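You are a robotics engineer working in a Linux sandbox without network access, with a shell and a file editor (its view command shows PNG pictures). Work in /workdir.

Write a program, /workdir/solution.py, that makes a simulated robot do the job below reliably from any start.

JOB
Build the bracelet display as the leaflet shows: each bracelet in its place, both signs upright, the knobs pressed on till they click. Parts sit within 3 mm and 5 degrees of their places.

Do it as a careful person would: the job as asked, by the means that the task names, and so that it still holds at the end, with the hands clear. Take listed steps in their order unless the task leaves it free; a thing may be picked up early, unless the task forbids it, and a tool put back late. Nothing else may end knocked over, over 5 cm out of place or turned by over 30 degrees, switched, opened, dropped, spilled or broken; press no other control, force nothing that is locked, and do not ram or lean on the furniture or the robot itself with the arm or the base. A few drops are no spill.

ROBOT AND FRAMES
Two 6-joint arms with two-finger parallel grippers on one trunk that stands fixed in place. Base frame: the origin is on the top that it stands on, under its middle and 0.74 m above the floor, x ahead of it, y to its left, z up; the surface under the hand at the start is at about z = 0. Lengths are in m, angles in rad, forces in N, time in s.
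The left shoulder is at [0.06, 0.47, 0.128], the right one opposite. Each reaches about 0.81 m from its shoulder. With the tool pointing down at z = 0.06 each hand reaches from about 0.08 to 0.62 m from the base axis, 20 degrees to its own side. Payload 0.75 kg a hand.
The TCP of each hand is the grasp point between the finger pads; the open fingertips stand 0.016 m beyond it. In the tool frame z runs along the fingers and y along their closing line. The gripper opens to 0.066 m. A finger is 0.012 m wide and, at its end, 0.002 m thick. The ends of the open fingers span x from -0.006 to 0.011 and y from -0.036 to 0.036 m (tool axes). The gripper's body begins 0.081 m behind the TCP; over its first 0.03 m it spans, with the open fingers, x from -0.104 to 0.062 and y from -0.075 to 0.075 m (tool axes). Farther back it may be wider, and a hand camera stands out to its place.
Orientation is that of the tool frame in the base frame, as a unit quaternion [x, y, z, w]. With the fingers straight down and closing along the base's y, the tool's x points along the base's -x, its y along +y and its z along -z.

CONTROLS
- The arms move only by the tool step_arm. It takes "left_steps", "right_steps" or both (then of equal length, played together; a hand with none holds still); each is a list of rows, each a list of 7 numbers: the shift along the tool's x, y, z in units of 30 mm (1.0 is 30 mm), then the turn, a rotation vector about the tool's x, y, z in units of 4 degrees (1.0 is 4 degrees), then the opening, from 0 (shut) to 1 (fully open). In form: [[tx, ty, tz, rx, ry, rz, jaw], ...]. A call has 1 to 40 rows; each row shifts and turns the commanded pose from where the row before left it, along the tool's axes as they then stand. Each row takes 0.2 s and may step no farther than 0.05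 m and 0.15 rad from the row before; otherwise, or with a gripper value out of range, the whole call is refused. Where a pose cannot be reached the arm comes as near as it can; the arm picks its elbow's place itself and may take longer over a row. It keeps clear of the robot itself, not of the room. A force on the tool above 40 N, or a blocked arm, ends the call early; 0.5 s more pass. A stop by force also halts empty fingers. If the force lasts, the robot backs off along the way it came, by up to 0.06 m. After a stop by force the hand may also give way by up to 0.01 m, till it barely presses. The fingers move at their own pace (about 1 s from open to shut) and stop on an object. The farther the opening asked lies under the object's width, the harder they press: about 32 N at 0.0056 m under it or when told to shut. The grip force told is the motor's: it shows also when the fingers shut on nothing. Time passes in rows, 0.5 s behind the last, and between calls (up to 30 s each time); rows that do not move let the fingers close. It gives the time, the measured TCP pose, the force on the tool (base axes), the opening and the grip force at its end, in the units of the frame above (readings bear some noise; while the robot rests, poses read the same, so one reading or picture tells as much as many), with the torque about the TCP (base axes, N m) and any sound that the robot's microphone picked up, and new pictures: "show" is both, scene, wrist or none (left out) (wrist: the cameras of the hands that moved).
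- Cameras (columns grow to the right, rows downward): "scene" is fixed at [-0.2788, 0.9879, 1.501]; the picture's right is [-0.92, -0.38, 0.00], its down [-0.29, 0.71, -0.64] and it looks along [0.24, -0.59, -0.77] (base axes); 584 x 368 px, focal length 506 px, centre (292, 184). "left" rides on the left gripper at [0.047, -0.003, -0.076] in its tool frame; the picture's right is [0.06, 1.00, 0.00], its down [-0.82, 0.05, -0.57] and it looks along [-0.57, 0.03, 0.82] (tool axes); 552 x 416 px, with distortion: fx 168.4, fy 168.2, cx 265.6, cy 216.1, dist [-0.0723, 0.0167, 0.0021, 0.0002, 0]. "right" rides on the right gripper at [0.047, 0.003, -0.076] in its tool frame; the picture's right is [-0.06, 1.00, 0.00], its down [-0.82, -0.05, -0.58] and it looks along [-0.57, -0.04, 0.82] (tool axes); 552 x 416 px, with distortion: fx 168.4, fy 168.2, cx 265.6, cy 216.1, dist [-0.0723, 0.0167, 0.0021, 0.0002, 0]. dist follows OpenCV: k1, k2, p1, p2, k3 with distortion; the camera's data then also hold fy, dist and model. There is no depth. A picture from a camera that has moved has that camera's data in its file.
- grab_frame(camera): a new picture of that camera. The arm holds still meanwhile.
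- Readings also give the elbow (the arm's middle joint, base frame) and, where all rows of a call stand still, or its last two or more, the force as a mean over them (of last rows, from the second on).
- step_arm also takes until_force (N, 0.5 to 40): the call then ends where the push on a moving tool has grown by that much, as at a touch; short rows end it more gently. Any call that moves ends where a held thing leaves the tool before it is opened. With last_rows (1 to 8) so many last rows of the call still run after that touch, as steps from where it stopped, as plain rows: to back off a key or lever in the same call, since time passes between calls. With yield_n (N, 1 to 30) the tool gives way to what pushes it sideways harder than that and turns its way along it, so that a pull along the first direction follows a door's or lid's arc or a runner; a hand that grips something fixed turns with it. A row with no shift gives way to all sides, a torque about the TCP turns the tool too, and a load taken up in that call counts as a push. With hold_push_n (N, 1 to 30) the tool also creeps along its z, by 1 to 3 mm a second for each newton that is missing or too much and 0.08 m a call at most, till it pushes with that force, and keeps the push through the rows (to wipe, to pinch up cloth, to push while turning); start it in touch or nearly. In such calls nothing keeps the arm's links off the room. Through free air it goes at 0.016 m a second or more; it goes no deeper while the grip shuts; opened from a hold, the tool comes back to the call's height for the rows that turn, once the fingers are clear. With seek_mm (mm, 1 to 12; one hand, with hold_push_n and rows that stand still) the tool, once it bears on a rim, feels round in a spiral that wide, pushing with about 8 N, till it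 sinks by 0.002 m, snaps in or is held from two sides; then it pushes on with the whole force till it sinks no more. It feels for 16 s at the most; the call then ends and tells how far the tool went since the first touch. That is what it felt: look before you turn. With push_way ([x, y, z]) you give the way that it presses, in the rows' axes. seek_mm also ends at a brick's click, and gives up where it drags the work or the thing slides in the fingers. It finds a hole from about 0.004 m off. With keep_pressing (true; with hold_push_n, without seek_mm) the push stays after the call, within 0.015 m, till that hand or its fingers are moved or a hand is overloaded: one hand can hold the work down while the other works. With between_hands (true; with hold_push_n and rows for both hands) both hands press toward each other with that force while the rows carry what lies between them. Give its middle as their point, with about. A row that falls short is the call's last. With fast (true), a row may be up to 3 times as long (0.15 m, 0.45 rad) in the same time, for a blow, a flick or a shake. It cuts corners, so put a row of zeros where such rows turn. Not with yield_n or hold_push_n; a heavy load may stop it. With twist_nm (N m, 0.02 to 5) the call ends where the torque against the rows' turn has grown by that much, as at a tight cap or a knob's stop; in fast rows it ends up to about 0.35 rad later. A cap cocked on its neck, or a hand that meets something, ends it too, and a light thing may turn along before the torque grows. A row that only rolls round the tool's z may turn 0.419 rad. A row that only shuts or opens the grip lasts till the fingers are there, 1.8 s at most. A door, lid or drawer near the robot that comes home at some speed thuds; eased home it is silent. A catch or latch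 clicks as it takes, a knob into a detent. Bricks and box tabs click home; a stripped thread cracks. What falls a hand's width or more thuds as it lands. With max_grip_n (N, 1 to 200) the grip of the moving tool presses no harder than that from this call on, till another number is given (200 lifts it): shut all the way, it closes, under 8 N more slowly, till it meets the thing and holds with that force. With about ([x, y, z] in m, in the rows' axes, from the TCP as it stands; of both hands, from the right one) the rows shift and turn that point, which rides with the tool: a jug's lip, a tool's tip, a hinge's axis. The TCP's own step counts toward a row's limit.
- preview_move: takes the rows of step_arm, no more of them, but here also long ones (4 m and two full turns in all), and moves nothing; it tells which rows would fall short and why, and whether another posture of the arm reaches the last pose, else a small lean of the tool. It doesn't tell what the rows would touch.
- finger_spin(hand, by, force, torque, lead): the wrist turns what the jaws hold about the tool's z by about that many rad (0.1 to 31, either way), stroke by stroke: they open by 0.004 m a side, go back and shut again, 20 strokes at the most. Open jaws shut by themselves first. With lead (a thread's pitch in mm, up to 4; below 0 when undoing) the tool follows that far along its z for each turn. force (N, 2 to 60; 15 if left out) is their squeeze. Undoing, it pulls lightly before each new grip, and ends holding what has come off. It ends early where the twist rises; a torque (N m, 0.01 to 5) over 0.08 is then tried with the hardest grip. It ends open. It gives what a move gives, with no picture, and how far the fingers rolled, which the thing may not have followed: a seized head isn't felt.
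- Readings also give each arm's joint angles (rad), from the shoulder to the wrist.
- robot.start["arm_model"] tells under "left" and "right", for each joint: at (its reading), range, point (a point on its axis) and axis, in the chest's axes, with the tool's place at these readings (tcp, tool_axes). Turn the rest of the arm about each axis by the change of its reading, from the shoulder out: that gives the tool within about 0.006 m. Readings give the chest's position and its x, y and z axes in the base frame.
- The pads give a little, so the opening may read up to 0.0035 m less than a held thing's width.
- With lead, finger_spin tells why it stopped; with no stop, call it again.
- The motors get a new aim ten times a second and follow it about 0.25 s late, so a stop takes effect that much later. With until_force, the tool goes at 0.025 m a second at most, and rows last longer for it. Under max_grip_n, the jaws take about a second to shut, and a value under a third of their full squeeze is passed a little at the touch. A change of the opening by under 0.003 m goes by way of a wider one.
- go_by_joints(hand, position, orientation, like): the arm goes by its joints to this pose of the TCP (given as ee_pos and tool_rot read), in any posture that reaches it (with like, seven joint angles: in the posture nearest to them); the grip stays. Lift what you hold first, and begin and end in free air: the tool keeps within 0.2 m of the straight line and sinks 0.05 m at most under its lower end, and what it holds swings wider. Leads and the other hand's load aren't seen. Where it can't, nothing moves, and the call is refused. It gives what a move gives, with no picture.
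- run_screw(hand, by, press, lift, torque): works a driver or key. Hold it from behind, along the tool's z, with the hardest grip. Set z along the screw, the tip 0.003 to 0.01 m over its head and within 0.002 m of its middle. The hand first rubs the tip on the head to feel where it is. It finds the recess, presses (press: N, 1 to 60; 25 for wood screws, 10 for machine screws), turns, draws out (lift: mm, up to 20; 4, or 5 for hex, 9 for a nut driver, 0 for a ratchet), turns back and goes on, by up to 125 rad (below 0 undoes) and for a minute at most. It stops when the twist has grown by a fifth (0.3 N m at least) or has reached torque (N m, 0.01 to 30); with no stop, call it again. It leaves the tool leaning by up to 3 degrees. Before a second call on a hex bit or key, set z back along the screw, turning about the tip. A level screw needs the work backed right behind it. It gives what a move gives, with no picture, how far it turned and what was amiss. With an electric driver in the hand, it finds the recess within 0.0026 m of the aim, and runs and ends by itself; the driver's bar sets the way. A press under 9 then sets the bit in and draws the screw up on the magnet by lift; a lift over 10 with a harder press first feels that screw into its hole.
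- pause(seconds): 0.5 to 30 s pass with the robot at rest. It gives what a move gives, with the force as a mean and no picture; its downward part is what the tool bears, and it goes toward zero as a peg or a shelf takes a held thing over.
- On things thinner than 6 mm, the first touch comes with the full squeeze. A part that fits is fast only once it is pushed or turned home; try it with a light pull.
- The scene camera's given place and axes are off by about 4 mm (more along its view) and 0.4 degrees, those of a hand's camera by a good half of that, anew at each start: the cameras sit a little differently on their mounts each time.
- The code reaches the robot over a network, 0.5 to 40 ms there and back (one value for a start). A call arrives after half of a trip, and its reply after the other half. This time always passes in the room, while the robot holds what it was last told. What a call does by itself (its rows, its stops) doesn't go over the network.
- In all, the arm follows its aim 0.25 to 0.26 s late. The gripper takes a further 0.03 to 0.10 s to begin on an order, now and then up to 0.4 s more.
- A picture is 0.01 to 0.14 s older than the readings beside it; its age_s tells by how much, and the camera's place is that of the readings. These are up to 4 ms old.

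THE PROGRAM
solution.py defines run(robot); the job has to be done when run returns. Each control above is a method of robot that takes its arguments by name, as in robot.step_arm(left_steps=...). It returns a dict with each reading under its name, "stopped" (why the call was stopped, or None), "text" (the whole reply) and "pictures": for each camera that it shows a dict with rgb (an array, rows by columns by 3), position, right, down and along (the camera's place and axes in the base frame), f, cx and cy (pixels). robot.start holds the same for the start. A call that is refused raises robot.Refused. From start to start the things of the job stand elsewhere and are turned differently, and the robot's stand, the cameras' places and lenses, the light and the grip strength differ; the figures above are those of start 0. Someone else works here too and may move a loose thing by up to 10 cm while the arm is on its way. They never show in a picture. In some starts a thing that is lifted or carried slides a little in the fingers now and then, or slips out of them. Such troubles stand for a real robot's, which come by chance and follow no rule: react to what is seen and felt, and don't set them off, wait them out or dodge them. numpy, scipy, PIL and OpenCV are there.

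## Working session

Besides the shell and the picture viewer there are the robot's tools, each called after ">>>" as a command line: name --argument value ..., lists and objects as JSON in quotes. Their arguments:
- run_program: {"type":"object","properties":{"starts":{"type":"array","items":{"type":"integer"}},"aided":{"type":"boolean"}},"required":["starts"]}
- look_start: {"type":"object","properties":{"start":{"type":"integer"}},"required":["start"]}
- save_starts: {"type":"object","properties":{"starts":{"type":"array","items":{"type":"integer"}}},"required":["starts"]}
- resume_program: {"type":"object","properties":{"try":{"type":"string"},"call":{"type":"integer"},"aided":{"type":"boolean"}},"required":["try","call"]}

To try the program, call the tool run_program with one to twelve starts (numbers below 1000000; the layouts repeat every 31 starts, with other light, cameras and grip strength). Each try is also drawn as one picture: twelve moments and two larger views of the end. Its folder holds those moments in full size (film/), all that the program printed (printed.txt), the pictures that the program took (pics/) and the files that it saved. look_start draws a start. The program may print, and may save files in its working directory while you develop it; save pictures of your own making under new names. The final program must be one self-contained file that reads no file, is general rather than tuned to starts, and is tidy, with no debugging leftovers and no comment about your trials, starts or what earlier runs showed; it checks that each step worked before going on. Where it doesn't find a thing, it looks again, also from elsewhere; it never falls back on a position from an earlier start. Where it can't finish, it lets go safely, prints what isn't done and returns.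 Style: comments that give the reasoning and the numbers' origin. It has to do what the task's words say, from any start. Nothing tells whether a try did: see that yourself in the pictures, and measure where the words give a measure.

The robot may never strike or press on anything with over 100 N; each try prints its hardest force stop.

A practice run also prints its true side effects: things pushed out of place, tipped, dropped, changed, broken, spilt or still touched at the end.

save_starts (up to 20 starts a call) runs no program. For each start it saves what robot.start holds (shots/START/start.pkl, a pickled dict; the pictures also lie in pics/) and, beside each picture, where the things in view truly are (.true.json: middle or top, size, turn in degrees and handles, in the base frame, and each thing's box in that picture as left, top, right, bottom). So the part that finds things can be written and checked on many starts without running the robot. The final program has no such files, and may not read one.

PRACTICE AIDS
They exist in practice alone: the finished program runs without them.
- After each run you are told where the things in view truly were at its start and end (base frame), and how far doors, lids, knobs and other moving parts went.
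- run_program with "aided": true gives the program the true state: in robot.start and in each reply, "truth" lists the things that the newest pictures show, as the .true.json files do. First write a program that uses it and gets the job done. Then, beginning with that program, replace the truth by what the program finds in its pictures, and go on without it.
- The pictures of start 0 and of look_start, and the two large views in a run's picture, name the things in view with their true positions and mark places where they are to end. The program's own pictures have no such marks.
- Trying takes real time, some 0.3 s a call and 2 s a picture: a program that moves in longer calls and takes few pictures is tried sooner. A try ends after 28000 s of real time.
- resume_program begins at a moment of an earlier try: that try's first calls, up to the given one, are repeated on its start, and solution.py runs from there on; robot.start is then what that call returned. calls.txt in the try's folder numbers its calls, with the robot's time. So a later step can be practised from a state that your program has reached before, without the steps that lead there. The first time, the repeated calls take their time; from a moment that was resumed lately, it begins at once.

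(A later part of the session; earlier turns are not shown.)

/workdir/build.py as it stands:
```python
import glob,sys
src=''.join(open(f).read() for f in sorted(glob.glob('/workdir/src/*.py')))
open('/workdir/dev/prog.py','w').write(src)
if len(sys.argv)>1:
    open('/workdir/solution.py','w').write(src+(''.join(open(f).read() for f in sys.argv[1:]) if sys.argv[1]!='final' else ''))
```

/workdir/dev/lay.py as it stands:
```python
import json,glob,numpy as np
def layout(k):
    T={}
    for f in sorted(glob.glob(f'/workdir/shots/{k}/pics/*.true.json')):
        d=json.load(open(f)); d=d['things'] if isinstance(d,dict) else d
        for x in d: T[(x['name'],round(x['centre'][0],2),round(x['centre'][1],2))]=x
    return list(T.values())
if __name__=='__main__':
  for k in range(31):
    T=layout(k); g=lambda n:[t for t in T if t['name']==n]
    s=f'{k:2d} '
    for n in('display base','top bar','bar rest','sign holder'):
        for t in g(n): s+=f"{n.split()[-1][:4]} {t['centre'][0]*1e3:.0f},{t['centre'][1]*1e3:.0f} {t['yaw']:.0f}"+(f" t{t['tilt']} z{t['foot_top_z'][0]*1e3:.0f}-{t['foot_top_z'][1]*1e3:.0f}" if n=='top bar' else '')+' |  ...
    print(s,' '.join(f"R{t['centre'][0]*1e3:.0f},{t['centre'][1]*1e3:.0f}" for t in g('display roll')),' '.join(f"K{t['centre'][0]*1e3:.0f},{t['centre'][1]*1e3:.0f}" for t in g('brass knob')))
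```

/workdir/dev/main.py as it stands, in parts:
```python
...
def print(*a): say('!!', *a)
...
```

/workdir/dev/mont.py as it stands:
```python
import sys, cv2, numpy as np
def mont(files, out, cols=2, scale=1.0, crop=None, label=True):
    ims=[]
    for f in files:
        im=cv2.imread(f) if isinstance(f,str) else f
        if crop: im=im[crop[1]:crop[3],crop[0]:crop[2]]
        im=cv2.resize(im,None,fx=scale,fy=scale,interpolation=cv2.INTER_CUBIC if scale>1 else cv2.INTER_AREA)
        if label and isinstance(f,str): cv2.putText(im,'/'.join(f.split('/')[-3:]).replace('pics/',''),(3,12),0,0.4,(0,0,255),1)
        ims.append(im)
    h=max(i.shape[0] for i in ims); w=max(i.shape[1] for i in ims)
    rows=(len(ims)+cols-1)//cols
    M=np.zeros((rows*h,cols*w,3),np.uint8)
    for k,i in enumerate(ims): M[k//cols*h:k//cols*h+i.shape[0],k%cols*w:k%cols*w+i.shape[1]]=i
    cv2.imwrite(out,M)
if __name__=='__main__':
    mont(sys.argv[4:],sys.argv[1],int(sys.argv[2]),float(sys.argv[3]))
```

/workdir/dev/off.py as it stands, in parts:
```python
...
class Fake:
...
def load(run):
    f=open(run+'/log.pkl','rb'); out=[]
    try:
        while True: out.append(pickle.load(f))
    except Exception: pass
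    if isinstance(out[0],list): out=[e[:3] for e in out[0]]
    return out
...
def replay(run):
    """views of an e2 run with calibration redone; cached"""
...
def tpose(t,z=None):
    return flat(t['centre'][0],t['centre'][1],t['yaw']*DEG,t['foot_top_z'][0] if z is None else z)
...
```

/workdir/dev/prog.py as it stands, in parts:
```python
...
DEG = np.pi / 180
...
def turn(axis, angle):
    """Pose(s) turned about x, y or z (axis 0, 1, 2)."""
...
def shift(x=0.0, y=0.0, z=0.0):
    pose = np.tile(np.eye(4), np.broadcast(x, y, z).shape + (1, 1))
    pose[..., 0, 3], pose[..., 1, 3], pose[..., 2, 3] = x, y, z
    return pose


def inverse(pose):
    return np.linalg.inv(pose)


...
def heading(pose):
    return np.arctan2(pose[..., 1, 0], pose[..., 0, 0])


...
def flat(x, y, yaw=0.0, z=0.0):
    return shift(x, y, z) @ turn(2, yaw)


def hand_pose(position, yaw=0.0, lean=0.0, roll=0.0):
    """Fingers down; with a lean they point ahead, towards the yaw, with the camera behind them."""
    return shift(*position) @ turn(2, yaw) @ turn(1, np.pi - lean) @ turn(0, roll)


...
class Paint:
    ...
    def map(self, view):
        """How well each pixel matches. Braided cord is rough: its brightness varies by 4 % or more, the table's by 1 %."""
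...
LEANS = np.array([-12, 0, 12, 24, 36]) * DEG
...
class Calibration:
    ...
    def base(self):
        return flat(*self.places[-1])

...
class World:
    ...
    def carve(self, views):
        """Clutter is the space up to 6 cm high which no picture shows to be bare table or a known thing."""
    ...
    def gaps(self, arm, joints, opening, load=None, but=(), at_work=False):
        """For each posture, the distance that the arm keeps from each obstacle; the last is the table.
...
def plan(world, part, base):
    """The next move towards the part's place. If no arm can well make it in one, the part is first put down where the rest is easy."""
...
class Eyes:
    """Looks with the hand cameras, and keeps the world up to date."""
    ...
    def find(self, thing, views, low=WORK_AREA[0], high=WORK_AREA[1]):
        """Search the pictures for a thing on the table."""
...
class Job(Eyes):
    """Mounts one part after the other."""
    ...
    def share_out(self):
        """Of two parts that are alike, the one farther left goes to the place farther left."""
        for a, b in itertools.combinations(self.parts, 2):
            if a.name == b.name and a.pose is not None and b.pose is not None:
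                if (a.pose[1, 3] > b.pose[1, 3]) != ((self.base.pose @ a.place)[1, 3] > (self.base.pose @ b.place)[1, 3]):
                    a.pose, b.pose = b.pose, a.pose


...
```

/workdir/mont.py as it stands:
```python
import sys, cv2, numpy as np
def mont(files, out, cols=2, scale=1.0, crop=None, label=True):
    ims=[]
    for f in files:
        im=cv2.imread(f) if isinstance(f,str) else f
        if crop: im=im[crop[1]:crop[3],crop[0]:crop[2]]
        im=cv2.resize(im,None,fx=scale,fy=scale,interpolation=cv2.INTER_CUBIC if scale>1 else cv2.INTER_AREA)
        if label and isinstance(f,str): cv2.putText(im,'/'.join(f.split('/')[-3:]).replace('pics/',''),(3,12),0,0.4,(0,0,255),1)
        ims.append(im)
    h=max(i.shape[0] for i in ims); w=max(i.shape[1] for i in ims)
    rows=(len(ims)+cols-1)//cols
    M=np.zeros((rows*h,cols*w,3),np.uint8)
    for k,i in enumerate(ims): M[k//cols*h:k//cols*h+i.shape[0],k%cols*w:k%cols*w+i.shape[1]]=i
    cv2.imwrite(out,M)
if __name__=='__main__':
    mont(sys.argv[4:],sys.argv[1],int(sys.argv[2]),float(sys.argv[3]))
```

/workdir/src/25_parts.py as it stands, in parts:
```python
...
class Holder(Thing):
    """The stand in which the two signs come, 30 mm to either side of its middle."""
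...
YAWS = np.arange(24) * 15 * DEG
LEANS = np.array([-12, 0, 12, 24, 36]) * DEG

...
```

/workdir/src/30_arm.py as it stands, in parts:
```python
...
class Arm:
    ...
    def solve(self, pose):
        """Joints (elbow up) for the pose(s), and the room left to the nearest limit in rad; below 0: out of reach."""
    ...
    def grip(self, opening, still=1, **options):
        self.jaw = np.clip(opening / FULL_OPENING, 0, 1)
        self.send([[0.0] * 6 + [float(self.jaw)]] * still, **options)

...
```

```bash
            job.mount(part)
    except Interrupted as trouble:
        print(f"Giving up: {trouble}.")
    try:
        job.clear_way()
    except Interrupted as trouble:
        print(f"The hands could not be parked: {trouble}.")
    missing = [part.name for part in job.parts if not part.mounted]
    print("Not done: " + ", ".join(missing) if missing else "The display is built.")
E
python3 - <<'E'
def sub(path, a, b):
    s=open(path).read(); assert a in s,(path,a); open(path,'w').write(s.replace(a,b,1))
sub('/workdir/src/20_pictures.py','''        self.covers = {}

    def colour''','''        self.covers = {}
        return self

    def colour''')
sub('/workdir/src/40_calibration.py','''    def base(self):''','''    def pictures(self, arm):
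        """How many pictures of the base the arm has given."""
        return sum(seer is arm and place is not None for seer, place, _, _ in self.evidence)

    def base(self):''')
sub('/workdir/src/25_parts.py','''        self.failed = []      # the grasps with which something went wrong
''','''        self.taken_from = None
        self.failed = []      # the grasps with which something went wrong
''')
E
cat > dev/main.py <<'E'

# dev harness: logging by wrapping, checkpoints, truth comparison, overlays
RESUME = None
STOP = 99
SKIP = ()
_st = {'k': 0, 'n0': 0}
_print = print
def print(*a): say('!!', *a)
def _v(x): return '[' + ' '.join('%.1f' % v for v in np.ravel(x)) + ']'
def _d(d): return _v(d[:3] * 1e3) + _v(d[3:] / DEG)
def _overlay(what, thing, pose, views):
    k = _st['k'] = _st['k'] + 1; ims = []
    for view in views:
        im = cv2.resize(view.rgb[..., ::-1].copy(), None, fx=2, fy=2, interpolation=cv2.INTER_CUBIC)
        for pieces, _ in thing.faces:
            for p in view.outline(pieces, pose, view.hidden)[1]: cv2.circle(im, tuple(np.rint((p * 2 + .5) * 16).astype(int)), 12, (0, 255, 0), -1, cv2.LINE_AA, 4)
        ims.append(im)
    cv2.imwrite('o%03d_%s_%s.jpg' % (k, what, thing.name.split()[0]), np.hstack(ims), [1, 85])
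    job = _st['job']
    _st['rb'].note('dev', what=what, thing=thing.name, pose=pose, k=k, n=len(views), side=view.arm.side, offsets=view.arm.offsets, mount=view.arm.mount,
                   things=[(t.pose, t.mounted) for t in job.world.things], held=view.arm.held)
    return k
def _truth(thing, pose):
    t = _st['rb'].truth; b = [x for x in t if x['name'] == 'display base']
    if b: _st['b'] = b[0]
    ts = [x for x in t if x['name'] == thing.name]
    if not ts or 'b' not in _st: return ''
    b = _st['b']; M = _st['job'].base.pose @ inverse(flat(b['centre'][0], b['centre'][1], (b['yaw'] + 90) * DEG))
    h = np.vstack(thing.hull()); c = apply(pose, (h.min(0) + h.max(0)) / 2)
    x = min(ts, key=lambda x: np.linalg.norm(apply(M, np.array(x['centre'])) - c))
    yaw = wrap(heading(M) + x['yaw'] * DEG - heading(pose))
    return ' T%s' % _v((apply(M, np.array(x['centre'])) - c) * 1e3) + ('' if isinstance(thing, (Roll, Knob)) else 'y%.0f' % ((yaw if isinstance(thing, Bracelet) else wrap(2 * yaw) / 2) / DEG)) + ('t%d' % x['tilt'] if x['tilt'] else '')
def _wrap(cls, name):
    def deco(f):
        old = getattr(cls, name) if cls else globals()[name]
        new = lambda *a, **k: f(old, *a, **k)
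        setattr(cls, name, new) if cls else globals().__setitem__(name, new)
    return deco
def _measure(old, self, views, pose, others, reach, spreads=None):
    p, s = old(self, views, pose, others, reach, spreads)
    if spreads:
        what = 'base' if isinstance(self, Base) else 'last' if len(spreads) == 1 else 'look'
        k = _overlay(what, self, p, views)
        say(' %s#%d %.2f' % (what, k, s), _d(difference(p, pose)) + ('' if what == 'base' else _truth(self, p)), 'k%.0f' % self.knot_shown if isinstance(self, Bracelet) else '')
    return p, s
_wrap(Thing, 'measure')(_measure); _wrap(Bracelet, 'measure')(_measure)
def _held(old, self, view, held):
    p, s = old(self, view, held); k = _overlay('held', self, view.tool @ p, [view])
    say(' held#%d %.2f w%.1f' % (k, s, view.opening * 1e3), _d(difference(p, held)) + _truth(self, view.tool @ p)); return p, s
_wrap(Part, 'measure_held')(_held); _wrap(Bracelet, 'measure_held')(_held)
@_wrap(Arm, 'settle')
def _(old, *a, **k):
    e = old(*a, **k)
    if np.hypot(*e[:2]) > 1e-3 or abs(e[2]) > 1.5e-3: say(' settle', _v(e * 1e3))
    return e
@_wrap(Job, 'pass_catch')
def _(old, job, arm, goal, catch):
    n = _st['rb'].n; r = old(job, arm, goal, catch)
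    say(' catch%.0f' % (catch * 1e3), 'n%d' % (_st['rb'].n - n), _v((inverse(goal) @ arm.tool() @ arm.held)[:3, 3] * 1e3)); return r
@_wrap(Job, 'insert')
def _(old, job, arm, goal):
    n = _st['rb'].n; r = old(job, arm, goal)
    say(' insert', r, 'n%d' % (_st['rb'].n - n), _v((inverse(goal) @ arm.tool() @ arm.held)[:3, 3] * 1e3), *arm.heard); return r
@_wrap(None, 'plan')
def _(old, world, part, base):
    m = old(world, part, base)
    say('%s c%d %s g%d y%.0f l%.0f $%.1f %s' % (part.name.split()[0], _st['rb'].n + _st['n0'], m.arm.side[0], part.grips.index(m.grip), YAWS[m.index[0]] / DEG, LEANS[m.index[1]] / DEG, m.cost, '' if m.final else 'relay%s' % _v(m.goal[:2, 3] * 1e3))); return m
@_wrap(Job, 'find')
def _(old, job, thing, *a, **k):
    r = old(job, thing, *a, **k)
    if _st.get('begun') or not r: say('!! find', thing.name, r and _v(thing.pose[:3, 3] * 1e3) + _truth(thing, thing.pose))
    return r
@_wrap(Job, 'begin')
def _(old, job):
    if not RESUME:
        _st['job'] = job; old(job)
        say('begin', [job.calibration.pictures(a) for a in job.arms], len(job.calibration.places))
    else:
        u = _pickle.Unpickler(open('%s/ck%02d.pkl' % RESUME[:2], 'rb')); u.persistent_load = lambda k: globals()[k]
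        job.__dict__.update(u.load().__dict__); job.robot = rb = _st['rb']; _st['job'] = job; _st['n0'] = RESUME[2]; job.share_out = lambda: 0
        for a in job.arms: a.robot = rb; a.take(rb.start)
        for p, q in zip(job.parts, parts_in_order()):
            if not p.mounted: p.__dict__.update({k: v for k, v in q.__dict__.items() if k != 'pose'})
    _st['begun'] = True
@_wrap(Job, 'mount')
def _(old, job, part):
    n = job.parts.index(part)
    if n >= STOP or n in SKIP or part.mounted: return
    checkpoint(job, _st['rb'], n); old(job, part)
def checkpoint(job, rb, n):
    keep = job.robot; job.robot = None; so = job.__dict__.pop('share_out', 0)
    for a in job.arms: a.robot = None; a.reply = None
    ev = job.calibration.evidence; job.calibration.evidence = []
    with open('ck%02d.pkl' % n, 'wb') as f:
        p = _pickle.Pickler(f); names = {id(v): k for k, v in globals().items() if isinstance(v, type) and v.__module__ == __name__}
        p.persistent_id = lambda o: names.get(id(o)); p.dump(job)
    job.robot = keep; job.calibration.evidence = ev
    for a in job.arms: a.robot = keep
    say('CHECKPOINT', n, 'call', rb.n + _st['n0'], 't', rb.t, 'cpu %.0f' % _time.process_time())
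@_wrap(None, 'run')
def _(old, robot):
    rb = _st['rb'] = Logged(robot)
    try: old(rb)
    finally:
        r = rb.grab_frame(camera='scene'); say('END t', rb.t, 'cpu %.0f' % _time.process_time())
        job = _st['job']; T = {}
        for e in rb.seen: T[e['name'] + str(e.get('i', ''))] = e
        say('VERDICT', verdict(rb.truth))
def verdict(t):
    b = [x for x in t if x['name'] == 'display base']
    if not b: return 'no truth'
    B = flat(b[0]['centre'][0], b[0]['centre'][1], (b[0]['yaw'] + 90) * DEG); out = []
    for p in parts_in_order():
        G = B @ p.place; ts = [x for x in t if x['name'] == p.name]
        if not ts: out.append(p.name[:4] + '?'); continue
        x = min(ts, key=lambda x: np.linalg.norm(x['centre'][:2] - G[:2, 3]))
        c = np.array(x['centre']); yaw = x['yaw'] * DEG
        if isinstance(p, Bracelet): c[:2] -= 0.003 * np.array([np.cos(yaw), np.sin(yaw)])
        dy = wrap((yaw - heading(G)) * len(p.turns)) / len(p.turns) / DEG * (len(p.turns) < 24)
        out.append('%s %.1f/%.0f/%.0f/%d' % (p.name[:4], np.linalg.norm(c[:2] - G[:2, 3]) * 1e3, (x['foot_top_z'][0] - G[2, 3]) * 1e3, dy, x['tilt']))
    return ' '.join(out)
E
sed -i "s/        job = _st\['job'\]; T = {}//; /for e in rb.seen/d" dev/main.py
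sed -i "s/say(traceback.format_exc()); print('EXC'/say(traceback.format_exc()); _print('EXC'/" dev/guard.py
cat > show.sh <<'E'
#!/bin/bash
# show.sh rundir [from [count]]
cat $1/out.txt | grep -v '^CHECKPOINT\|^ *[~^]*$' | sed 's/  */ /g; s/-0\.0/0/g; s/\.0\([] ]\)/\1/g; s/\[0 0 0\]//g; s/\([[ -]\)0\./\1./g; s/ $//' | awk '/^ /{printf "%s;",$0;next}{printf "\n%s:",$0}' | cut -c1-${W:-900} | tail -n +${2:-1} | head -${3:-60}; echo
E
./mk.sh && sed -i 's/m=plan(e.world,p,B@p.place); s+=f. {m.arm.side\[0\]}{LEANS\[m.index\[1\]\]\/DEG:.0f}:{m.cost:.1f}.; p.pose=m.goal/m=plan(e.world,p,B); s+=f" {m.arm.side[0]}{LEANS[m.index[1]]\/DEG:.0f}:{m.cost:.1f}"; p.pose=B@m.goal if m.final else m.goal/' dev/t22.py && cd dev && sed -i 's#^from off import \*#from off import *\nimport os; os.chdir("/workdir")#; s#for r in RUNS\[3:6\]#for r in ["runs/010_start7"]+sorted(r for r in glob.glob("runs/011_*") if not r.endswith("12"))#' t22.py && timeout 550 python3 t22.py
```

```text
_start7 | disp l36:0.3 | disp r24:0.0 | purp r24:2.0 | teal r36:1.9 | pink r24:0.7 | yell l0:3.0 r12:0.5 | whit l24:1.1 | grey r0:0.1 | top  r0:1.1 | bras r24:1.1 | bras l-12:2.8 r0:0.0 | pric r36:3.1 | head r-12:0.3 13s 6s
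start10 | disp r24:0.0 | disp l36:0.6 | purp no grasp is in reach and clear | teal r24:1.8 | pink r12:0.3 | yell l36:1.7 | whit l24:0.8 | grey r24:0.7 | top  r-12:0.8 | bras l24:0.8 | bras l36:1.9 | pric r-12:0.1 | head r-12:0.6 10s 3s
start17 | disp l24:0.1 | disp r24:0.1 | purp r24:1.7 | teal r36:3.4 | pink r24:3.7 | yell r24:0.8 | whit l24:0.7 | grey r0:0.1 | top  r0:0.2 | bras l24:0.6 | bras r0:0.0 | pric r-12:0.1 | head r-12:0.2 11s 3s
start22 | disp l24:0.2 | disp r24:0.0 | purp r36:1.7 | teal r24:1.7 | pink r12:0.5 | yell l24:5.5 r0:0.2 | whit l24:0.9 | grey r0:0.1 | top  l36:6.9 | bras l24:0.7 | bras r24:5.1 | pric r-12:0.1 | head r-12:0.2 11s 5s
start27 | disp r24:0.0 | disp l24:0.0 | purp r24:1.7 | teal l24:1.7 | pink r0:0.3 | yell l36:6.3 | whit l24:1.4 | grey r24:1.3 | top  r0:0.5 | bras r-12:0.4 | bras l-12:0.5 | pric no grasp is in reach and clear | head r-12:0.3 13s 3s
_start3 | disp l24:0.1 | disp r24:0.0 | purp r24:1.9 | teal r24:1.9 | pink r12:0.4 | yell l0:3.0 r12:0.5 | whit r12:0.6 | grey r0:0.1 | top  r0:0.1 | bras r-12:0.2 | bras r0:0.0 | pric r-12:2.8 | head r-12:0.1 11s 4s
start30 | disp l24:0.2 | disp r24:0.7 | purp r36:8.9 r24:1.7 | teal r24:1.7 | pink r12:0.5 | yell l0:2.8 r0:0.2 | whit l24:0.8 | grey r12:4.8 | top  r0:0.3 | bras l24:0.9 | bras r-12:0.3 | pric r-12:0.1 | head r-12:0.2 10s 5s
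```

```bash
cd /workdir && cat > dev/t25.py <<'E'
from off import *
import os; os.chdir('/workdir')
def setup(r):
    V,T,B=replay(r); S=[v for v in V if v.tag=='survey']
    e=Eyes(Fake(load(r)[0][2])); e.arms[:]=[S[0].arm,S[-1].arm]; e.base.pose=B
    for a in e.arms: a.joints=a.solve(hand_pose([0.26,0.45*np.sign(a.shoulder[1]),0.26]))[0]
    for th in sorted(e.world.things[1:],key=lambda t:isinstance(t,(Bracelet,Knob))):
        if not isinstance(th,Sign): e.find(th,S)
    e.world.carve(S); return e,B
def why(e,p,pose,grip,z=0,poses=None):
    for arm in e.arms:
        P=shift(z=z)@pose@(grip.grasps if poses is None else poses); j,room=arm.solve(P)
        for i,k in zip(*np.nonzero(np.isfinite(grip.dislike))):
            if room[i,k]>-0.1:
                g=e.world.gaps(arm,j[i,k][None],grip.opening,None,[p],True)[0]
                print(arm.side[0],'y%d l%d'%(i*15,LEANS[k]/DEG+.01),'room %.2f'%room[i,k],'gap %.0f@%d/%d'%(g.min()*1e3,g.argmin(),len(g)),end=' | ')
    print()
if __name__=='__main__':
    e,B=setup('runs/011_start10')
    for p in e.parts[:2]: p.pose=B@p.place
    p=e.parts[2]; print(p.pose[:3,3],heading(p.pose)/DEG); why(e,p,p.pose,p.grips[0]); print(); why(e,p,p.pose,p.grips[0],.038,p.grips[0].approaches)
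    e,B=setup('runs/011_start27')
    for p in e.parts[:11]: p.pose=B@p.place
    p=e.parts[11]; print(p.pose[:3,3],heading(p.pose)/DEG)
    for g in p.grips: print('take'); why(e,p,p.pose,g); print('put'); why(e,p,B@p.place,g)
E
cd dev && python3 t25.py
```

```text
[ 0.09 -0.33  0.  ] 113.5984909618957
r y0 l-11 room 0.38 gap -14@3/12 | r y0 l0 room 0.27 gap -24@3/12 | r y0 l12 room 0.17 gap -34@3/12 | r y0 l24 room 0.09 gap -44@3/13 | r y0 l36 room 0.03 gap -56@3/12 | r y15 l-11 room 0.36 gap -24@3/12 | r y15 l0 room 0.27 gap -32@3/12 | r y15 l12 room 0.20 gap -41@3/12 | r y15 l24 room 0.15 gap -49@3/12 | r y15 l36 room 0.13 gap -56@3/12 | r y30 l-11 room 0.33 gap -34@3/12 | r y30 l0 room 0.27 gap -39@3/12 | r y30 l12 room 0.23 gap -45@3/12 | r y30 l24 room 0.21 gap -50@3/12 | r y30 l36 room 0.22 gap -54@3/12 | r y45 l-11 room 0.30 gap -41@3/12 | r y45 l0 room 0.26 gap -44@3/12 | r y45 l12 room 0.26 gap -46@3/12 | r y45 l24 room 0.27 gap -47@3/13 | r y45 l36 room 0.31 gap -48@3/14 | r y135 l-11 room 0.10 gap -59@1/11 | r y135 l0 room -0.02 gap -37@1/12 | r y135 l12 room -0.07 gap -11@1/12 | r y135 l24 room -0.10 gap 5@12/13 | r y150 l-11 room 0.09 gap -61@1/11 | r y150 l0 room -0.01 gap -38@1/12 | r y150 l12 room -0.06 gap -11@1/12 | r y150 l24 room -0.08 gap 5@11/12 | r y150 l36 room -0.09 gap 4@11/12 | r y165 l-11 room 0.13 gap -46@3/11 | r y165 l0 room 0.25 gap -24@3/12 | r y165 l12 room 0.11 gap -11@3/12 | r y165 l24 room 0.04 gap -0@3/12 | r y165 l36 room -0.01 gap 4@11/12 | r y180 l-11 room 0.16 gap -41@3/11 | r y180 l0 room 0.25 gap -30@3/12 | r y180 l12 room 0.29 gap -20@3/12 | r y180 l24 room 0.16 gap -11@3/12 | r y180 l36 room 0.08 gap -2@3/12 | r y195 l-11 room 0.19 gap -46@3/12 | r y195 l0 room 0.26 gap -38@3/12 | r y195 l12 room 0.34 gap -30@3/12 | r y195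 l24 room 0.27 gap -21@3/12 | r y195 l36 room 0.16 gap -14@3/12 | r y210 l-11 room 0.22 gap -48@3/13 | r y210 l0 room 0.26 gap -43@3/13 | r y210 l12 room 0.32 gap -37@3/12 | r y210 l24 room 0.39 gap -32@3/12 | r y210 l36 room 0.23 gap -26@3/12 | r y225 l-11 room 0.26 gap -47@3/14 | r y225 l0 room 0.26 gap -45@3/13 | r y225 l12 room 0.29 gap -43@3/12 | r y225 l24 room 0.34 gap -40@3/12 | r y225 l36 room 0.31 gap -37@3/12 | r y315 l-11 room 0.40 gap 5@11/12 | r y315 l0 room 0.27 gap -6@3/12 | r y315 l12 room 0.14 gap -22@3/12 | r y315 l24 room 0.02 gap -45@3/12 | r y330 l-11 room 0.40 gap 5@11/12 | r y330 l0 room 0.27 gap -5@3/12 | r y330 l12 room 0.14 gap -22@3/12 | r y330 l24 room 0.01 gap -45@3/12 | r y345 l-11 room 0.39 gap -4@3/12 | r y345 l0 room 0.27 gap -14@3/12 | r y345 l12 room 0.15 gap -25@3/12 | r y345 l24 room 0.04 gap -43@3/12 | r y345 l36 room -0.05 gap -65@3/11 | 

r y0 l-11 room 0.39 gap -21@3/12 | r y0 l0 room 0.31 gap -29@3/12 | r y0 l12 room 0.23 gap -38@3/13 | r y0 l24 room 0.17 gap -47@3/12 | r y0 l36 room 0.13 gap -57@3/12 | r y15 l-11 room 0.38 gap -28@3/12 | r y15 l0 room 0.32 gap -33@3/12 | r y15 l12 room 0.27 gap -40@3/13 | r y15 l24 room 0.23 gap -46@3/12 | r y15 l36 room 0.22 gap -53@3/12 | r y30 l-11 room 0.36 gap -31@3/12 | r y30 l0 room 0.33 gap -34@3/12 | r y30 l12 room 0.31 gap -38@3/12 | r y30 l24 room 0.30 gap -41@3/12 | r y30 l36 room 0.31 gap -44@3/12 | r y45 l-11 room 0.35 gap -32@3/12 | r y45 l0 room 0.34 gap -32@3/12 | r y45 l12 room 0.35 gap -32@3/13 | r y45 l24 room 0.37 gap -32@3/13 | r y45 l36 room 0.40 gap -32@3/13 | r y135 l-11 room 0.04 gap -39@1/12 | r y135 l0 room -0.04 gap -14@1/12 | r y135 l12 room -0.07 gap 18@1/13 | r y135 l24 room -0.10 gap 38@3/13 | r y150 l-11 room 0.04 gap -40@1/12 | r y150 l0 room -0.03 gap -15@1/12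 | r y150 l12 room -0.06 gap 18@1/12 | r y150 l24 room -0.08 gap 39@3/12 | r y150 l36 room -0.09 gap 42@11/12 | r y165 l-11 room 0.27 gap -22@1/12 | r y165 l0 room 0.21 gap -6@1/12 | r y165 l12 room 0.10 gap 21@3/12 | r y165 l24 room 0.04 gap 30@3/12 | r y165 l36 room 0.00 gap 38@3/12 | r y180 l-11 room 0.28 gap -10@3/12 | r y180 l0 room 0.38 gap 1@3/12 | r y180 l12 room 0.26 gap 10@3/12 | r y180 l24 room 0.16 gap 19@3/12 | r y180 l36 room 0.09 gap 27@3/12 | r y195 l-11 room 0.29 gap -18@3/12 | r y195 l0 room 0.38 gap -9@3/12 | r y195 l12 room 0.43 gap -1@3/12 | r y195 l24 room 0.28 gap 7@3/12 | r y195 l36 room 0.18 gap 14@3/12 | r y210 l-11 room 0.31 gap -25@3/13 | r y210 l0 room 0.37 gap -18@3/12 | r y210 l12 room 0.43 gap -12@3/12 | r y210 l24 room 0.40 gap -6@3/12 | r y210 l36 room 0.27 gap -1@3/12 | r y225 l-11 room 0.33 gap -30@3/13 | r y225 l0 room 0.35 gap -26@3/12 | r y225 l12 room 0.39 gap -22@3/12 | r y225 l24 room 0.44 gap -19@3/12 | r y225 l36 room 0.35 gap -16@3/12 | r y315 l-11 room 0.40 gap -5@3/12 | r y315 l0 room 0.30 gap -14@3/12 | r y315 l12 room 0.20 gap -25@3/12 | r y315 l24 room 0.10 gap -36@1/11 | r y330 l-11 room 0.40 gap -5@3/12 | r y330 l0 room 0.30 gap -14@3/12 | r y330 l12 room 0.20 gap -24@3/12 | r y330 l24 room 0.10 gap -36@1/11 | r y330 l36 room 0.01 gap -54@1/11 | r y345 l-11 room 0.40 gap -13@3/12 | r y345 l0 room 0.30 gap -22@3/12 | r y345 l12 room 0.21 gap -32@3/12 | r y345 l24 room 0.12 gap -43@3/11 | r y345 l36 room 0.05 gap -54@3/11 | 
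[ 0.16 -0.39  0.01] -72.46095081876652
take
r y0 l-11 room 0.26 gap -29@3/10 | r y0 l0 room 0.30 gap -25@3/10 | r y0 l12 room 0.35 gap -21@3/10 | r y0 l24 room 0.40 gap -17@3/10 | r y0 l36 room 0.27 gap -13@3/10 | r y180 l-11 room 0.35 gap -18@3/10 | r y180 l0 room 0.30 gap -22@3/10 | r y180 l12 room 0.27 gap -27@3/10 | r y180 l24 room 0.25 gap -31@3/10 | r y180 l36 room 0.26 gap -35@3/10 | 
put
r y0 l-11 room 0.22 gap -2@16/22 | r y0 l0 room 0.12 gap 0@16/22 | r y0 l12 room -0.03 gap -1@16/22 | r y180 l-11 room -0.09 gap -2@16/22 | r y180 l0 room 0.10 gap 0@16/22 | r y180 l12 room 0.20 gap -1@16/22 | r y180 l24 room 0.28 gap -6@17/22 | r y180 l36 room 0.34 gap -19@17/22 | l y0 l12 room 0.00 gap -1@15/20 | l y0 l24 room 0.13 gap -6@17/20 | l y0 l36 room 0.21 gap -19@17/20 | l y180 l-11 room 0.03 gap -2@15/20 | 
take
r y90 l-11 room 0.41 gap -8@3/10 | r y90 l0 room 0.30 gap -18@3/10 | r y90 l12 room 0.20 gap -29@3/10 | r y90 l24 room 0.10 gap -40@3/10 | r y90 l36 room 0.02 gap -54@3/10 | r y270 l-11 room 0.18 gap -36@3/10 | r y270 l0 room 0.24 gap -30@1/10 | r y270 l12 room 0.10 gap -15@3/10 | r y270 l24 room 0.02 gap -5@3/10 | r y270 l36 room -0.02 gap 3@3/10 | 
put
r y90 l-11 room 0.02 gap 26@16/22 | r y90 l0 room 0.11 gap 9@16/22 | r y90 l12 room 0.17 gap -3@16/22 | r y90 l24 room 0.22 gap -9@16/22 | r y90 l36 room 0.26 gap -32@16/22 | r y270 l-11 room 0.18 gap 1@17/22 | r y270 l0 room 0.12 gap 17@16/22 | r y270 l12 room 0.04 gap 29@16/22 | l y90 l12 room -0.03 gap -3@15/20 | l y90 l24 room 0.09 gap -9@15/20 | l y90 l36 room 0.16 gap -32@15/20 | l y270 l-11 room -0.00 gap 1@16/20 | 
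```

```bash
cd /workdir && sed -i 's/^LEANS = np.array(\[-12, 0, 12, 24, 36\]) \* DEG/LEANS = np.arange(-36, 49, 12) * DEG/' src/25_parts.py && python3 build.py && cat > dev/t26.py <<'E'
# planner on all layouts from the truth
from off import *
from lay import layout
import os; os.chdir('/workdir')
def world(k):
    T=layout(k); st=pickle.load(open(f'shots/{k}/start.pkl','rb')); e=Job(Fake(st)); g=lambda n:[t for t in T if t['name']==n]
    b=g('display base')[0]; e.base.pose=flat(*b['centre'][:2],(b['yaw']+90)*DEG)
    for a in e.arms: a.joints=a.solve(hand_pose([0.26,0.45*np.sign(a.shoulder[1]),0.26]))[0]
    used=[]
    for p in e.parts:
        ts=[t for t in g(p.name) if not any(t is u for u in used)]
        if ts:
            t=ts[0]; used.append(t); p.pose=tpose(t)
            if isinstance(p,Bar) and t['tilt']: p.pose=tpose(t,.008)@turn(0 if t['tilt']>25 else 1,t['tilt']*DEG)
    h,pr=e.parts[12].pose,e.parts[11].pose
    if h is not None: e.holder.pose=h@turn(2,0 if pr is None or (inverse(h)@pr)[1,3]<0 else np.pi)@inverse(Holder.SLOTS['header sign'])
    L=[t for t in T if 'leaflet' in t['name'] or 'card' in t['name']]
    e.world.clutter=cKDTree([[0,0,-1]]); e.share_out()
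    return e
if __name__=='__main__':
  for k in map(int,sys.argv[1:]) if sys.argv[1:] else range(31):
    e=world(k); B=e.base.pose; s='%2d'%k
    for p in e.parts:
        s+='|'+p.name[:2]
        if p.pose is None: s+='?'; p.pose=B@p.place; continue
        try:
            for _ in range(3):
                m=plan(e.world,p,B); s+=f" {m.arm.side[0]}{LEANS[m.index[1]]/DEG:.0f}"+(f":{m.cost:.0f}" if m.cost>2.5 else ''); p.pose=B@m.goal if m.final else m.goal
                if m.final: break
        except Interrupted as x: s+=' NONE'; p.pose=B@p.place
    print(s)
E
cd dev && time python3 t26.py
```

```text
 0|di l24|di r24|pu r24|te l0:4 r24|pi r12|ye l12:3 r0|wh l24|gr r0|to r0|br l-24|br r-12|pr r0:7|he r-12
 1|di l24|di r24|pu r36|te r24|pi r12|ye l48:3|wh l-24|gr r0|to r0|br l-24|br l48:3|pr r-12:4|he r-12
 2|di l24|di r24|pu r36|te r24|pi r12|ye l0:3 r0|wh l12|gr r0|to r0|br l-24|br r-36|pr r-12|he r-12
 3|di l24|di r24|pu r24|te r24|pi r12|ye l0:4 r24|wh l12|gr r0|to r0|br r-12|br r0|pr r-24|he r-12
 4|di l24|di r24|pu r24|te r24|pi r12|ye l48:3|wh l24|gr r0|to r0|br l-24|br r0|pr r-12|he r-12
 5|di l24|di r24|pu r24|te r24|pi r12|ye l0:3 r0|wh r12|gr r0|to l-24:3|br r-24|br r-12|pr r-24|he r0
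 6|di l36|di r24|pu r36|te l-36:4|pi r24|ye l36|wh l24|gr r0|to r12|br l-24|br r0|pr NONE|he r12
 7|di l36|di r24|pu r24|te r36|pi r24|ye l0:3 r12|wh l24|gr r0|to r-12|br r-24|br l-12:3 r0|pr r-24|he r-12
 8|di l36|di r24|pu r36|te r36|pi r12|ye r24|wh r24|gr r0|to r0|br l-36|br r-24|pr r-12|he r-12
 9|di r24|di r24|pu r24|te r24|pi r12|ye r24|wh l24|gr NONE|to r0|br l-24|br l36|pr r-12|he r-12
10|di r24|di l36|pu r-36:4|te r24|pi r12|ye l36|wh l24|gr r24|to r0|br l-24|br l36|pr r-12|he r-12
11|di r24|di r24|pu r24|te r36:3|pi r12|ye r12|wh r12|gr r0|to r0|br l-36|br r0|pr r-36:3|he r0
12|di r24|di r36|pu r36:10 r24|te r24|pi r12|ye r24|wh l12:3 r12|gr r0|to r0|br r-24|br r-12|pr r-12|he r0
13|di l24|di r24|pu r36|te r24|pi r12|ye l12:3 r0|wh l24|gr r0|to r0|br l-24|br r48:3|pr r-12|he r-12
14|di l24|di r24|pu r24|te r24|pi r12|ye l0:3 r0|wh l12:3 r12|gr r0|to r0|br l-24|br r0|pr r-12|he r-12
15|di l24|di r24|pu r24|te l0:4 r24|pi r12|ye l24:3 r0|wh l12|gr r0|to r0|br l-24|br r-24|pr r-24|he r-12
16|di l24|di r24|pu r24|te r36:3|pi r12|ye l12:3 r0|wh l24|gr r0|to r0|br l-24|br r24|pr r-12|he r-12
17|di l24|di r24|pu r24|te r48:4|pi r12|ye r24|wh l12|gr r0|to r0|br l-24|br r0|pr r-12|he r-12
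18|di l24|di r24|pu r-12:4 r24|te r24|pi r12|ye l12:3 r0|wh l24|gr r0|to r0|br r-24|br r-12|pr r-12|he r-12
19|di l24|di r24|pu r24|te l12:4 r24|pi r12|ye r24|wh r24|gr r-12|to r0|br l-24|br r36|pr r-12|he r-12
20|di l24|di r24|pu r36|te r24|pi r-12|ye l12:3 r0|wh l12|gr r0|to r-12|br l-24|br r0|pr r-12|he r-12
21|di l36|di r24|pu r36|te l0:4 r36|pi r12|ye l12:3 r12|wh r24|gr r0|to r0|br l-24|br l0:3 r0|pr r-12|he r-12
22|di l24|di r24|pu r36|te r24|pi r12|ye l12:3 r0|wh l24|gr r0|to r0|br l-24|br r-36|pr r-12|he r-12
23|di l24|di r24|pu r24|te r24|pi r12|ye l0:3 r12|wh l12|gr r0|to r0|br l-24|br r-12|pr r-12|he r-12
24|di l36|di r24|pu r24|te r24|pi r12|ye l12:3 r0|wh l12|gr r0|to r0|br l-24|br r12|pr r-12|he r0
25|di l24|di r24|pu r24|te r36|pi r12|ye r24|wh l24|gr r0|to r0|br l-24|br r48:3|pr r-24|he r-12
26|di l24|di r24|pu r24|te r36:3|pi r-12|ye l0:3 r12|wh l0:3 r12|gr r0|to r0|br l-24|br r-36|pr r-12|he r-12
27|di r24|di l24|pu r24|te l24|pi r0|ye l24|wh l24|gr r24|to r0|br r-12|br l-12|pr NONE|he r-12
28|di l36|di r24|pu r24|te r24|pi r0|ye r24|wh r12|gr r0|to r0|br r-24|br r0|pr r0:8|he r-12
29|di l24|di r24|pu r24|te r36|pi r12|ye l0:3 r12|wh l-24|gr r0|to r0|br l-24|br r-12|pr r-12|he r-12
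30|di l24|di r24|pu r-36:6 r36|te r24|pi r12|ye l48:3|wh l24|gr r12|to r0|br l-24|br r-12|pr r-12|he r-12
real	4m26.978s
user	4m16.671s
sys	0m0.831s
```

```bash
cd /workdir && cat > dev/t27.py <<'E'
from t26 import *
def why(e,p,pose,grip,z=0,poses=None,lo=-.012):
    names=['trunk','foot','upper','guard']
    for arm in e.arms:
        P=shift(z=z)@pose@(grip.grasps if poses is None else poses); j,room=arm.solve(P)
        for i,k in zip(*np.nonzero(np.isfinite(grip.dislike))):
            if room[i,k]>-0.06:
                g=e.world.gaps(arm,j[i,k][None],grip.opening,None,[p],True)[0][:-1]
                if g.min()>lo: print(arm.side[0],'y%d l%.0f'%(i*15,LEANS[k]/DEG),'r%.2f'%room[i,k],'g%.0f@%s'%(g.min()*1e3,(names+list(range(4,40)))[g.argmin()]),end=' | ')
    print()
for k,n in ((6,11),(9,7),(0,11),(28,11),(27,11)):
    e=world(k); B=e.base.pose
    for p in e.parts[:n]: p.pose=B@p.place
    p=e.parts[n]; print('==',k,p.pose[:3,3],heading(p.pose)/DEG)
    for g in p.grips:
        print('take',end=' '); why(e,p,p.pose,g)
        if n==11: print('put',end=' '); why(e,p,B@p.place,g)
E
cd dev && time python3 t27.py
```

```text
== 6 [ 0.14 -0.36  0.01] -82.0
take r y0 l12 r0.39 g-11@guard | r y0 l24 r0.24 g-4@guard | r y0 l36 r0.14 g2@guard | r y0 l48 r0.07 g8@guard | r y180 l-36 r0.57 g6@guard | r y180 l-24 r0.49 g0@guard | r y180 l-12 r0.40 g-6@guard | 
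put r y0 l-12 r-0.00 g-2@14 | r y0 l0 r0.15 g0@14 | r y0 l12 r0.25 g-1@14 | r y0 l24 r0.33 g-6@16 | l y0 l-24 r0.15 g-9@14 | l y0 l-12 r0.11 g-2@13 | l y0 l0 r0.05 g0@13 | l y180 l0 r0.03 g0@13 | l y180 l12 r0.10 g-1@13 | l y180 l24 r0.15 g-6@14 | 
take r y90 l-36 r0.58 g-3@guard | r y90 l-24 r0.49 g-10@guard | r y270 l36 r0.12 g-7@guard | r y270 l48 r0.06 g-1@guard | 
put r y90 l-36 r0.13 g43@4 | r y90 l-24 r0.14 g45@4 | r y90 l-12 r0.15 g26@14 | r y90 l0 r0.16 g9@14 | r y90 l12 r0.16 g-3@14 | r y90 l24 r0.16 g-9@14 | r y270 l-12 r0.16 g1@15 | r y270 l0 r0.16 g17@14 | r y270 l12 r0.15 g29@14 | r y270 l24 r0.14 g45@4 | r y270 l36 r0.13 g43@4 | r y270 l48 r0.11 g41@4 | l y90 l-36 r0.28 g43@4 | l y90 l-24 r0.26 g45@4 | l y90 l-12 r0.18 g26@13 | l y90 l0 r0.05 g9@13 | l y270 l0 r0.03 g17@13 | l y270 l12 r0.16 g29@13 | l y270 l24 r0.25 g45@4 | l y270 l36 r0.29 g43@4 | l y270 l48 r0.16 g41@4 | 
== 9 [ 0.19 -0.45  0.  ] 105.0
take r y45 l36 r0.07 g-9@guard | r y45 l48 r0.02 g-1@guard | r y135 l48 r0.06 g-10@guard | r y225 l-36 r0.57 g-4@guard | r y225 l-24 r0.47 g-12@guard | 
== 0 [ 0.16 -0.36  0.01] -115.0
take r y0 l12 r0.04 g4@foot | r y0 l24 r-0.01 g20@guard | r y0 l36 r-0.04 g28@guard | r y180 l-36 r0.59 g33@guard | r y180 l-24 r0.59 g25@guard | r y180 l-12 r0.48 g16@guard | r y180 l0 r0.36 g6@guard | r y180 l12 r0.24 g-4@guard | 
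put r y0 l-24 r0.14 g-9@15 | r y0 l-12 r0.22 g-2@14 | r y0 l0 r0.29 g0@14 | r y0 l12 r0.35 g-1@14 | r y0 l24 r0.41 g-6@16 | r y180 l-24 r0.42 g-9@16 | r y180 l-12 r0.36 g-2@14 | r y180 l0 r0.30 g0@14 | r y180 l12 r0.23 g-1@14 | r y180 l24 r0.15 g-6@15 | l y0 l-24 r0.19 g-9@14 | l y0 l-12 r0.07 g-2@13 | l y180 l12 r0.05 g-1@13 | l y180 l24 r0.17 g-6@14 | 
take 
put r y90 l-36 r0.41 g43@4 | r y90 l-24 r0.38 g45@4 | r y90 l-12 r0.34 g26@14 | r y90 l0 r0.30 g9@14 | r y90 l12 r0.25 g-3@14 | r y90 l24 r0.20 g-9@14 | r y270 l-12 r0.25 g1@15 | r y270 l0 r0.29 g17@14 | r y270 l12 r0.33 g29@14 | r y270 l24 r0.37 g45@4 | r y270 l36 r0.40 g43@4 | r y270 l48 r0.42 g41@4 | l y90 l-36 r0.09 g43@4 | l y90 l-24 r0.04 g45@4 | l y90 l-12 r-0.05 g26@13 | l y270 l24 r0.03 g45@4 | l y270 l36 r0.09 g43@4 | l y270 l48 r0.12 g41@4 | 
== 28 [ 0.12 -0.34  0.01] -119.99999999999999
take r y180 l-36 r0.59 g29@guard | r y180 l-24 r0.57 g21@guard | r y180 l-12 r0.46 g12@guard | r y180 l0 r0.34 g2@guard | r y180 l12 r0.22 g-8@guard | 
put r y0 l-24 r0.33 g-9@15 | r y0 l-12 r0.38 g-2@14 | r y0 l0 r0.44 g0@14 | r y0 l12 r0.49 g-1@14 | r y0 l24 r0.36 g-6@16 | r y180 l-24 r0.35 g-9@16 | r y180 l-12 r0.49 g-2@14 | r y180 l0 r0.44 g0@14 | r y180 l12 r0.36 g-1@14 | r y180 l24 r0.30 g-6@15 | 
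take 
put r y90 l-36 r0.53 g43@4 | r y90 l-24 r0.51 g45@4 | r y90 l-12 r0.48 g26@14 | r y90 l0 r0.44 g9@14 | r y90 l12 r0.41 g-3@14 | r y90 l24 r0.37 g-9@14 | r y270 l-12 r0.40 g1@15 | r y270 l0 r0.44 g17@14 | r y270 l12 r0.47 g29@14 | r y270 l24 r0.50 g45@4 | r y270 l36 r0.53 g43@4 | r y270 l48 r0.55 g41@4 | 
== 27 [ 0.16 -0.39  0.01] -72.0
take r y0 l24 r0.42 g-12@guard | r y0 l36 r0.27 g-8@guard | r y0 l48 r0.16 g-5@guard | r y180 l-36 r0.49 g-6@guard | r y180 l-24 r0.43 g-9@guard | 
put r y0 l-24 r0.28 g-9@15 | r y0 l-12 r0.20 g-2@14 | r y0 l0 r0.11 g0@14 | r y180 l0 r0.09 g0@14 | r y180 l12 r0.19 g-1@14 | r y180 l24 r0.27 g-6@15 | l y0 l12 r0.03 g-1@13 | l y0 l24 r0.14 g-6@15 | l y180 l-24 r0.16 g-9@15 | l y180 l-12 r0.05 g-2@13 | 
take r y90 l-36 r0.61 g13@guard | r y90 l-24 r0.53 g6@guard | r y90 l-12 r0.43 g-3@guard | r y270 l12 r0.10 g-9@guard | r y270 l24 r0.03 g0@guard | r y270 l36 r-0.02 g9@guard | r y270 l48 r-0.04 g8@5 | 
put r y90 l-12 r-0.01 g26@14 | r y90 l0 r0.09 g9@14 | r y90 l12 r0.16 g-3@14 | r y90 l24 r0.21 g-9@14 | r y270 l-12 r0.17 g1@16 | r y270 l0 r0.10 g17@14 | r y270 l12 r0.01 g29@14 | l y90 l12 r0.00 g-3@13 | l y90 l24 r0.11 g-9@13 | l y270 l-12 r0.02 g1@14 | 
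real	0m3.642s
user	0m3.186s
sys	0m0.220s
```

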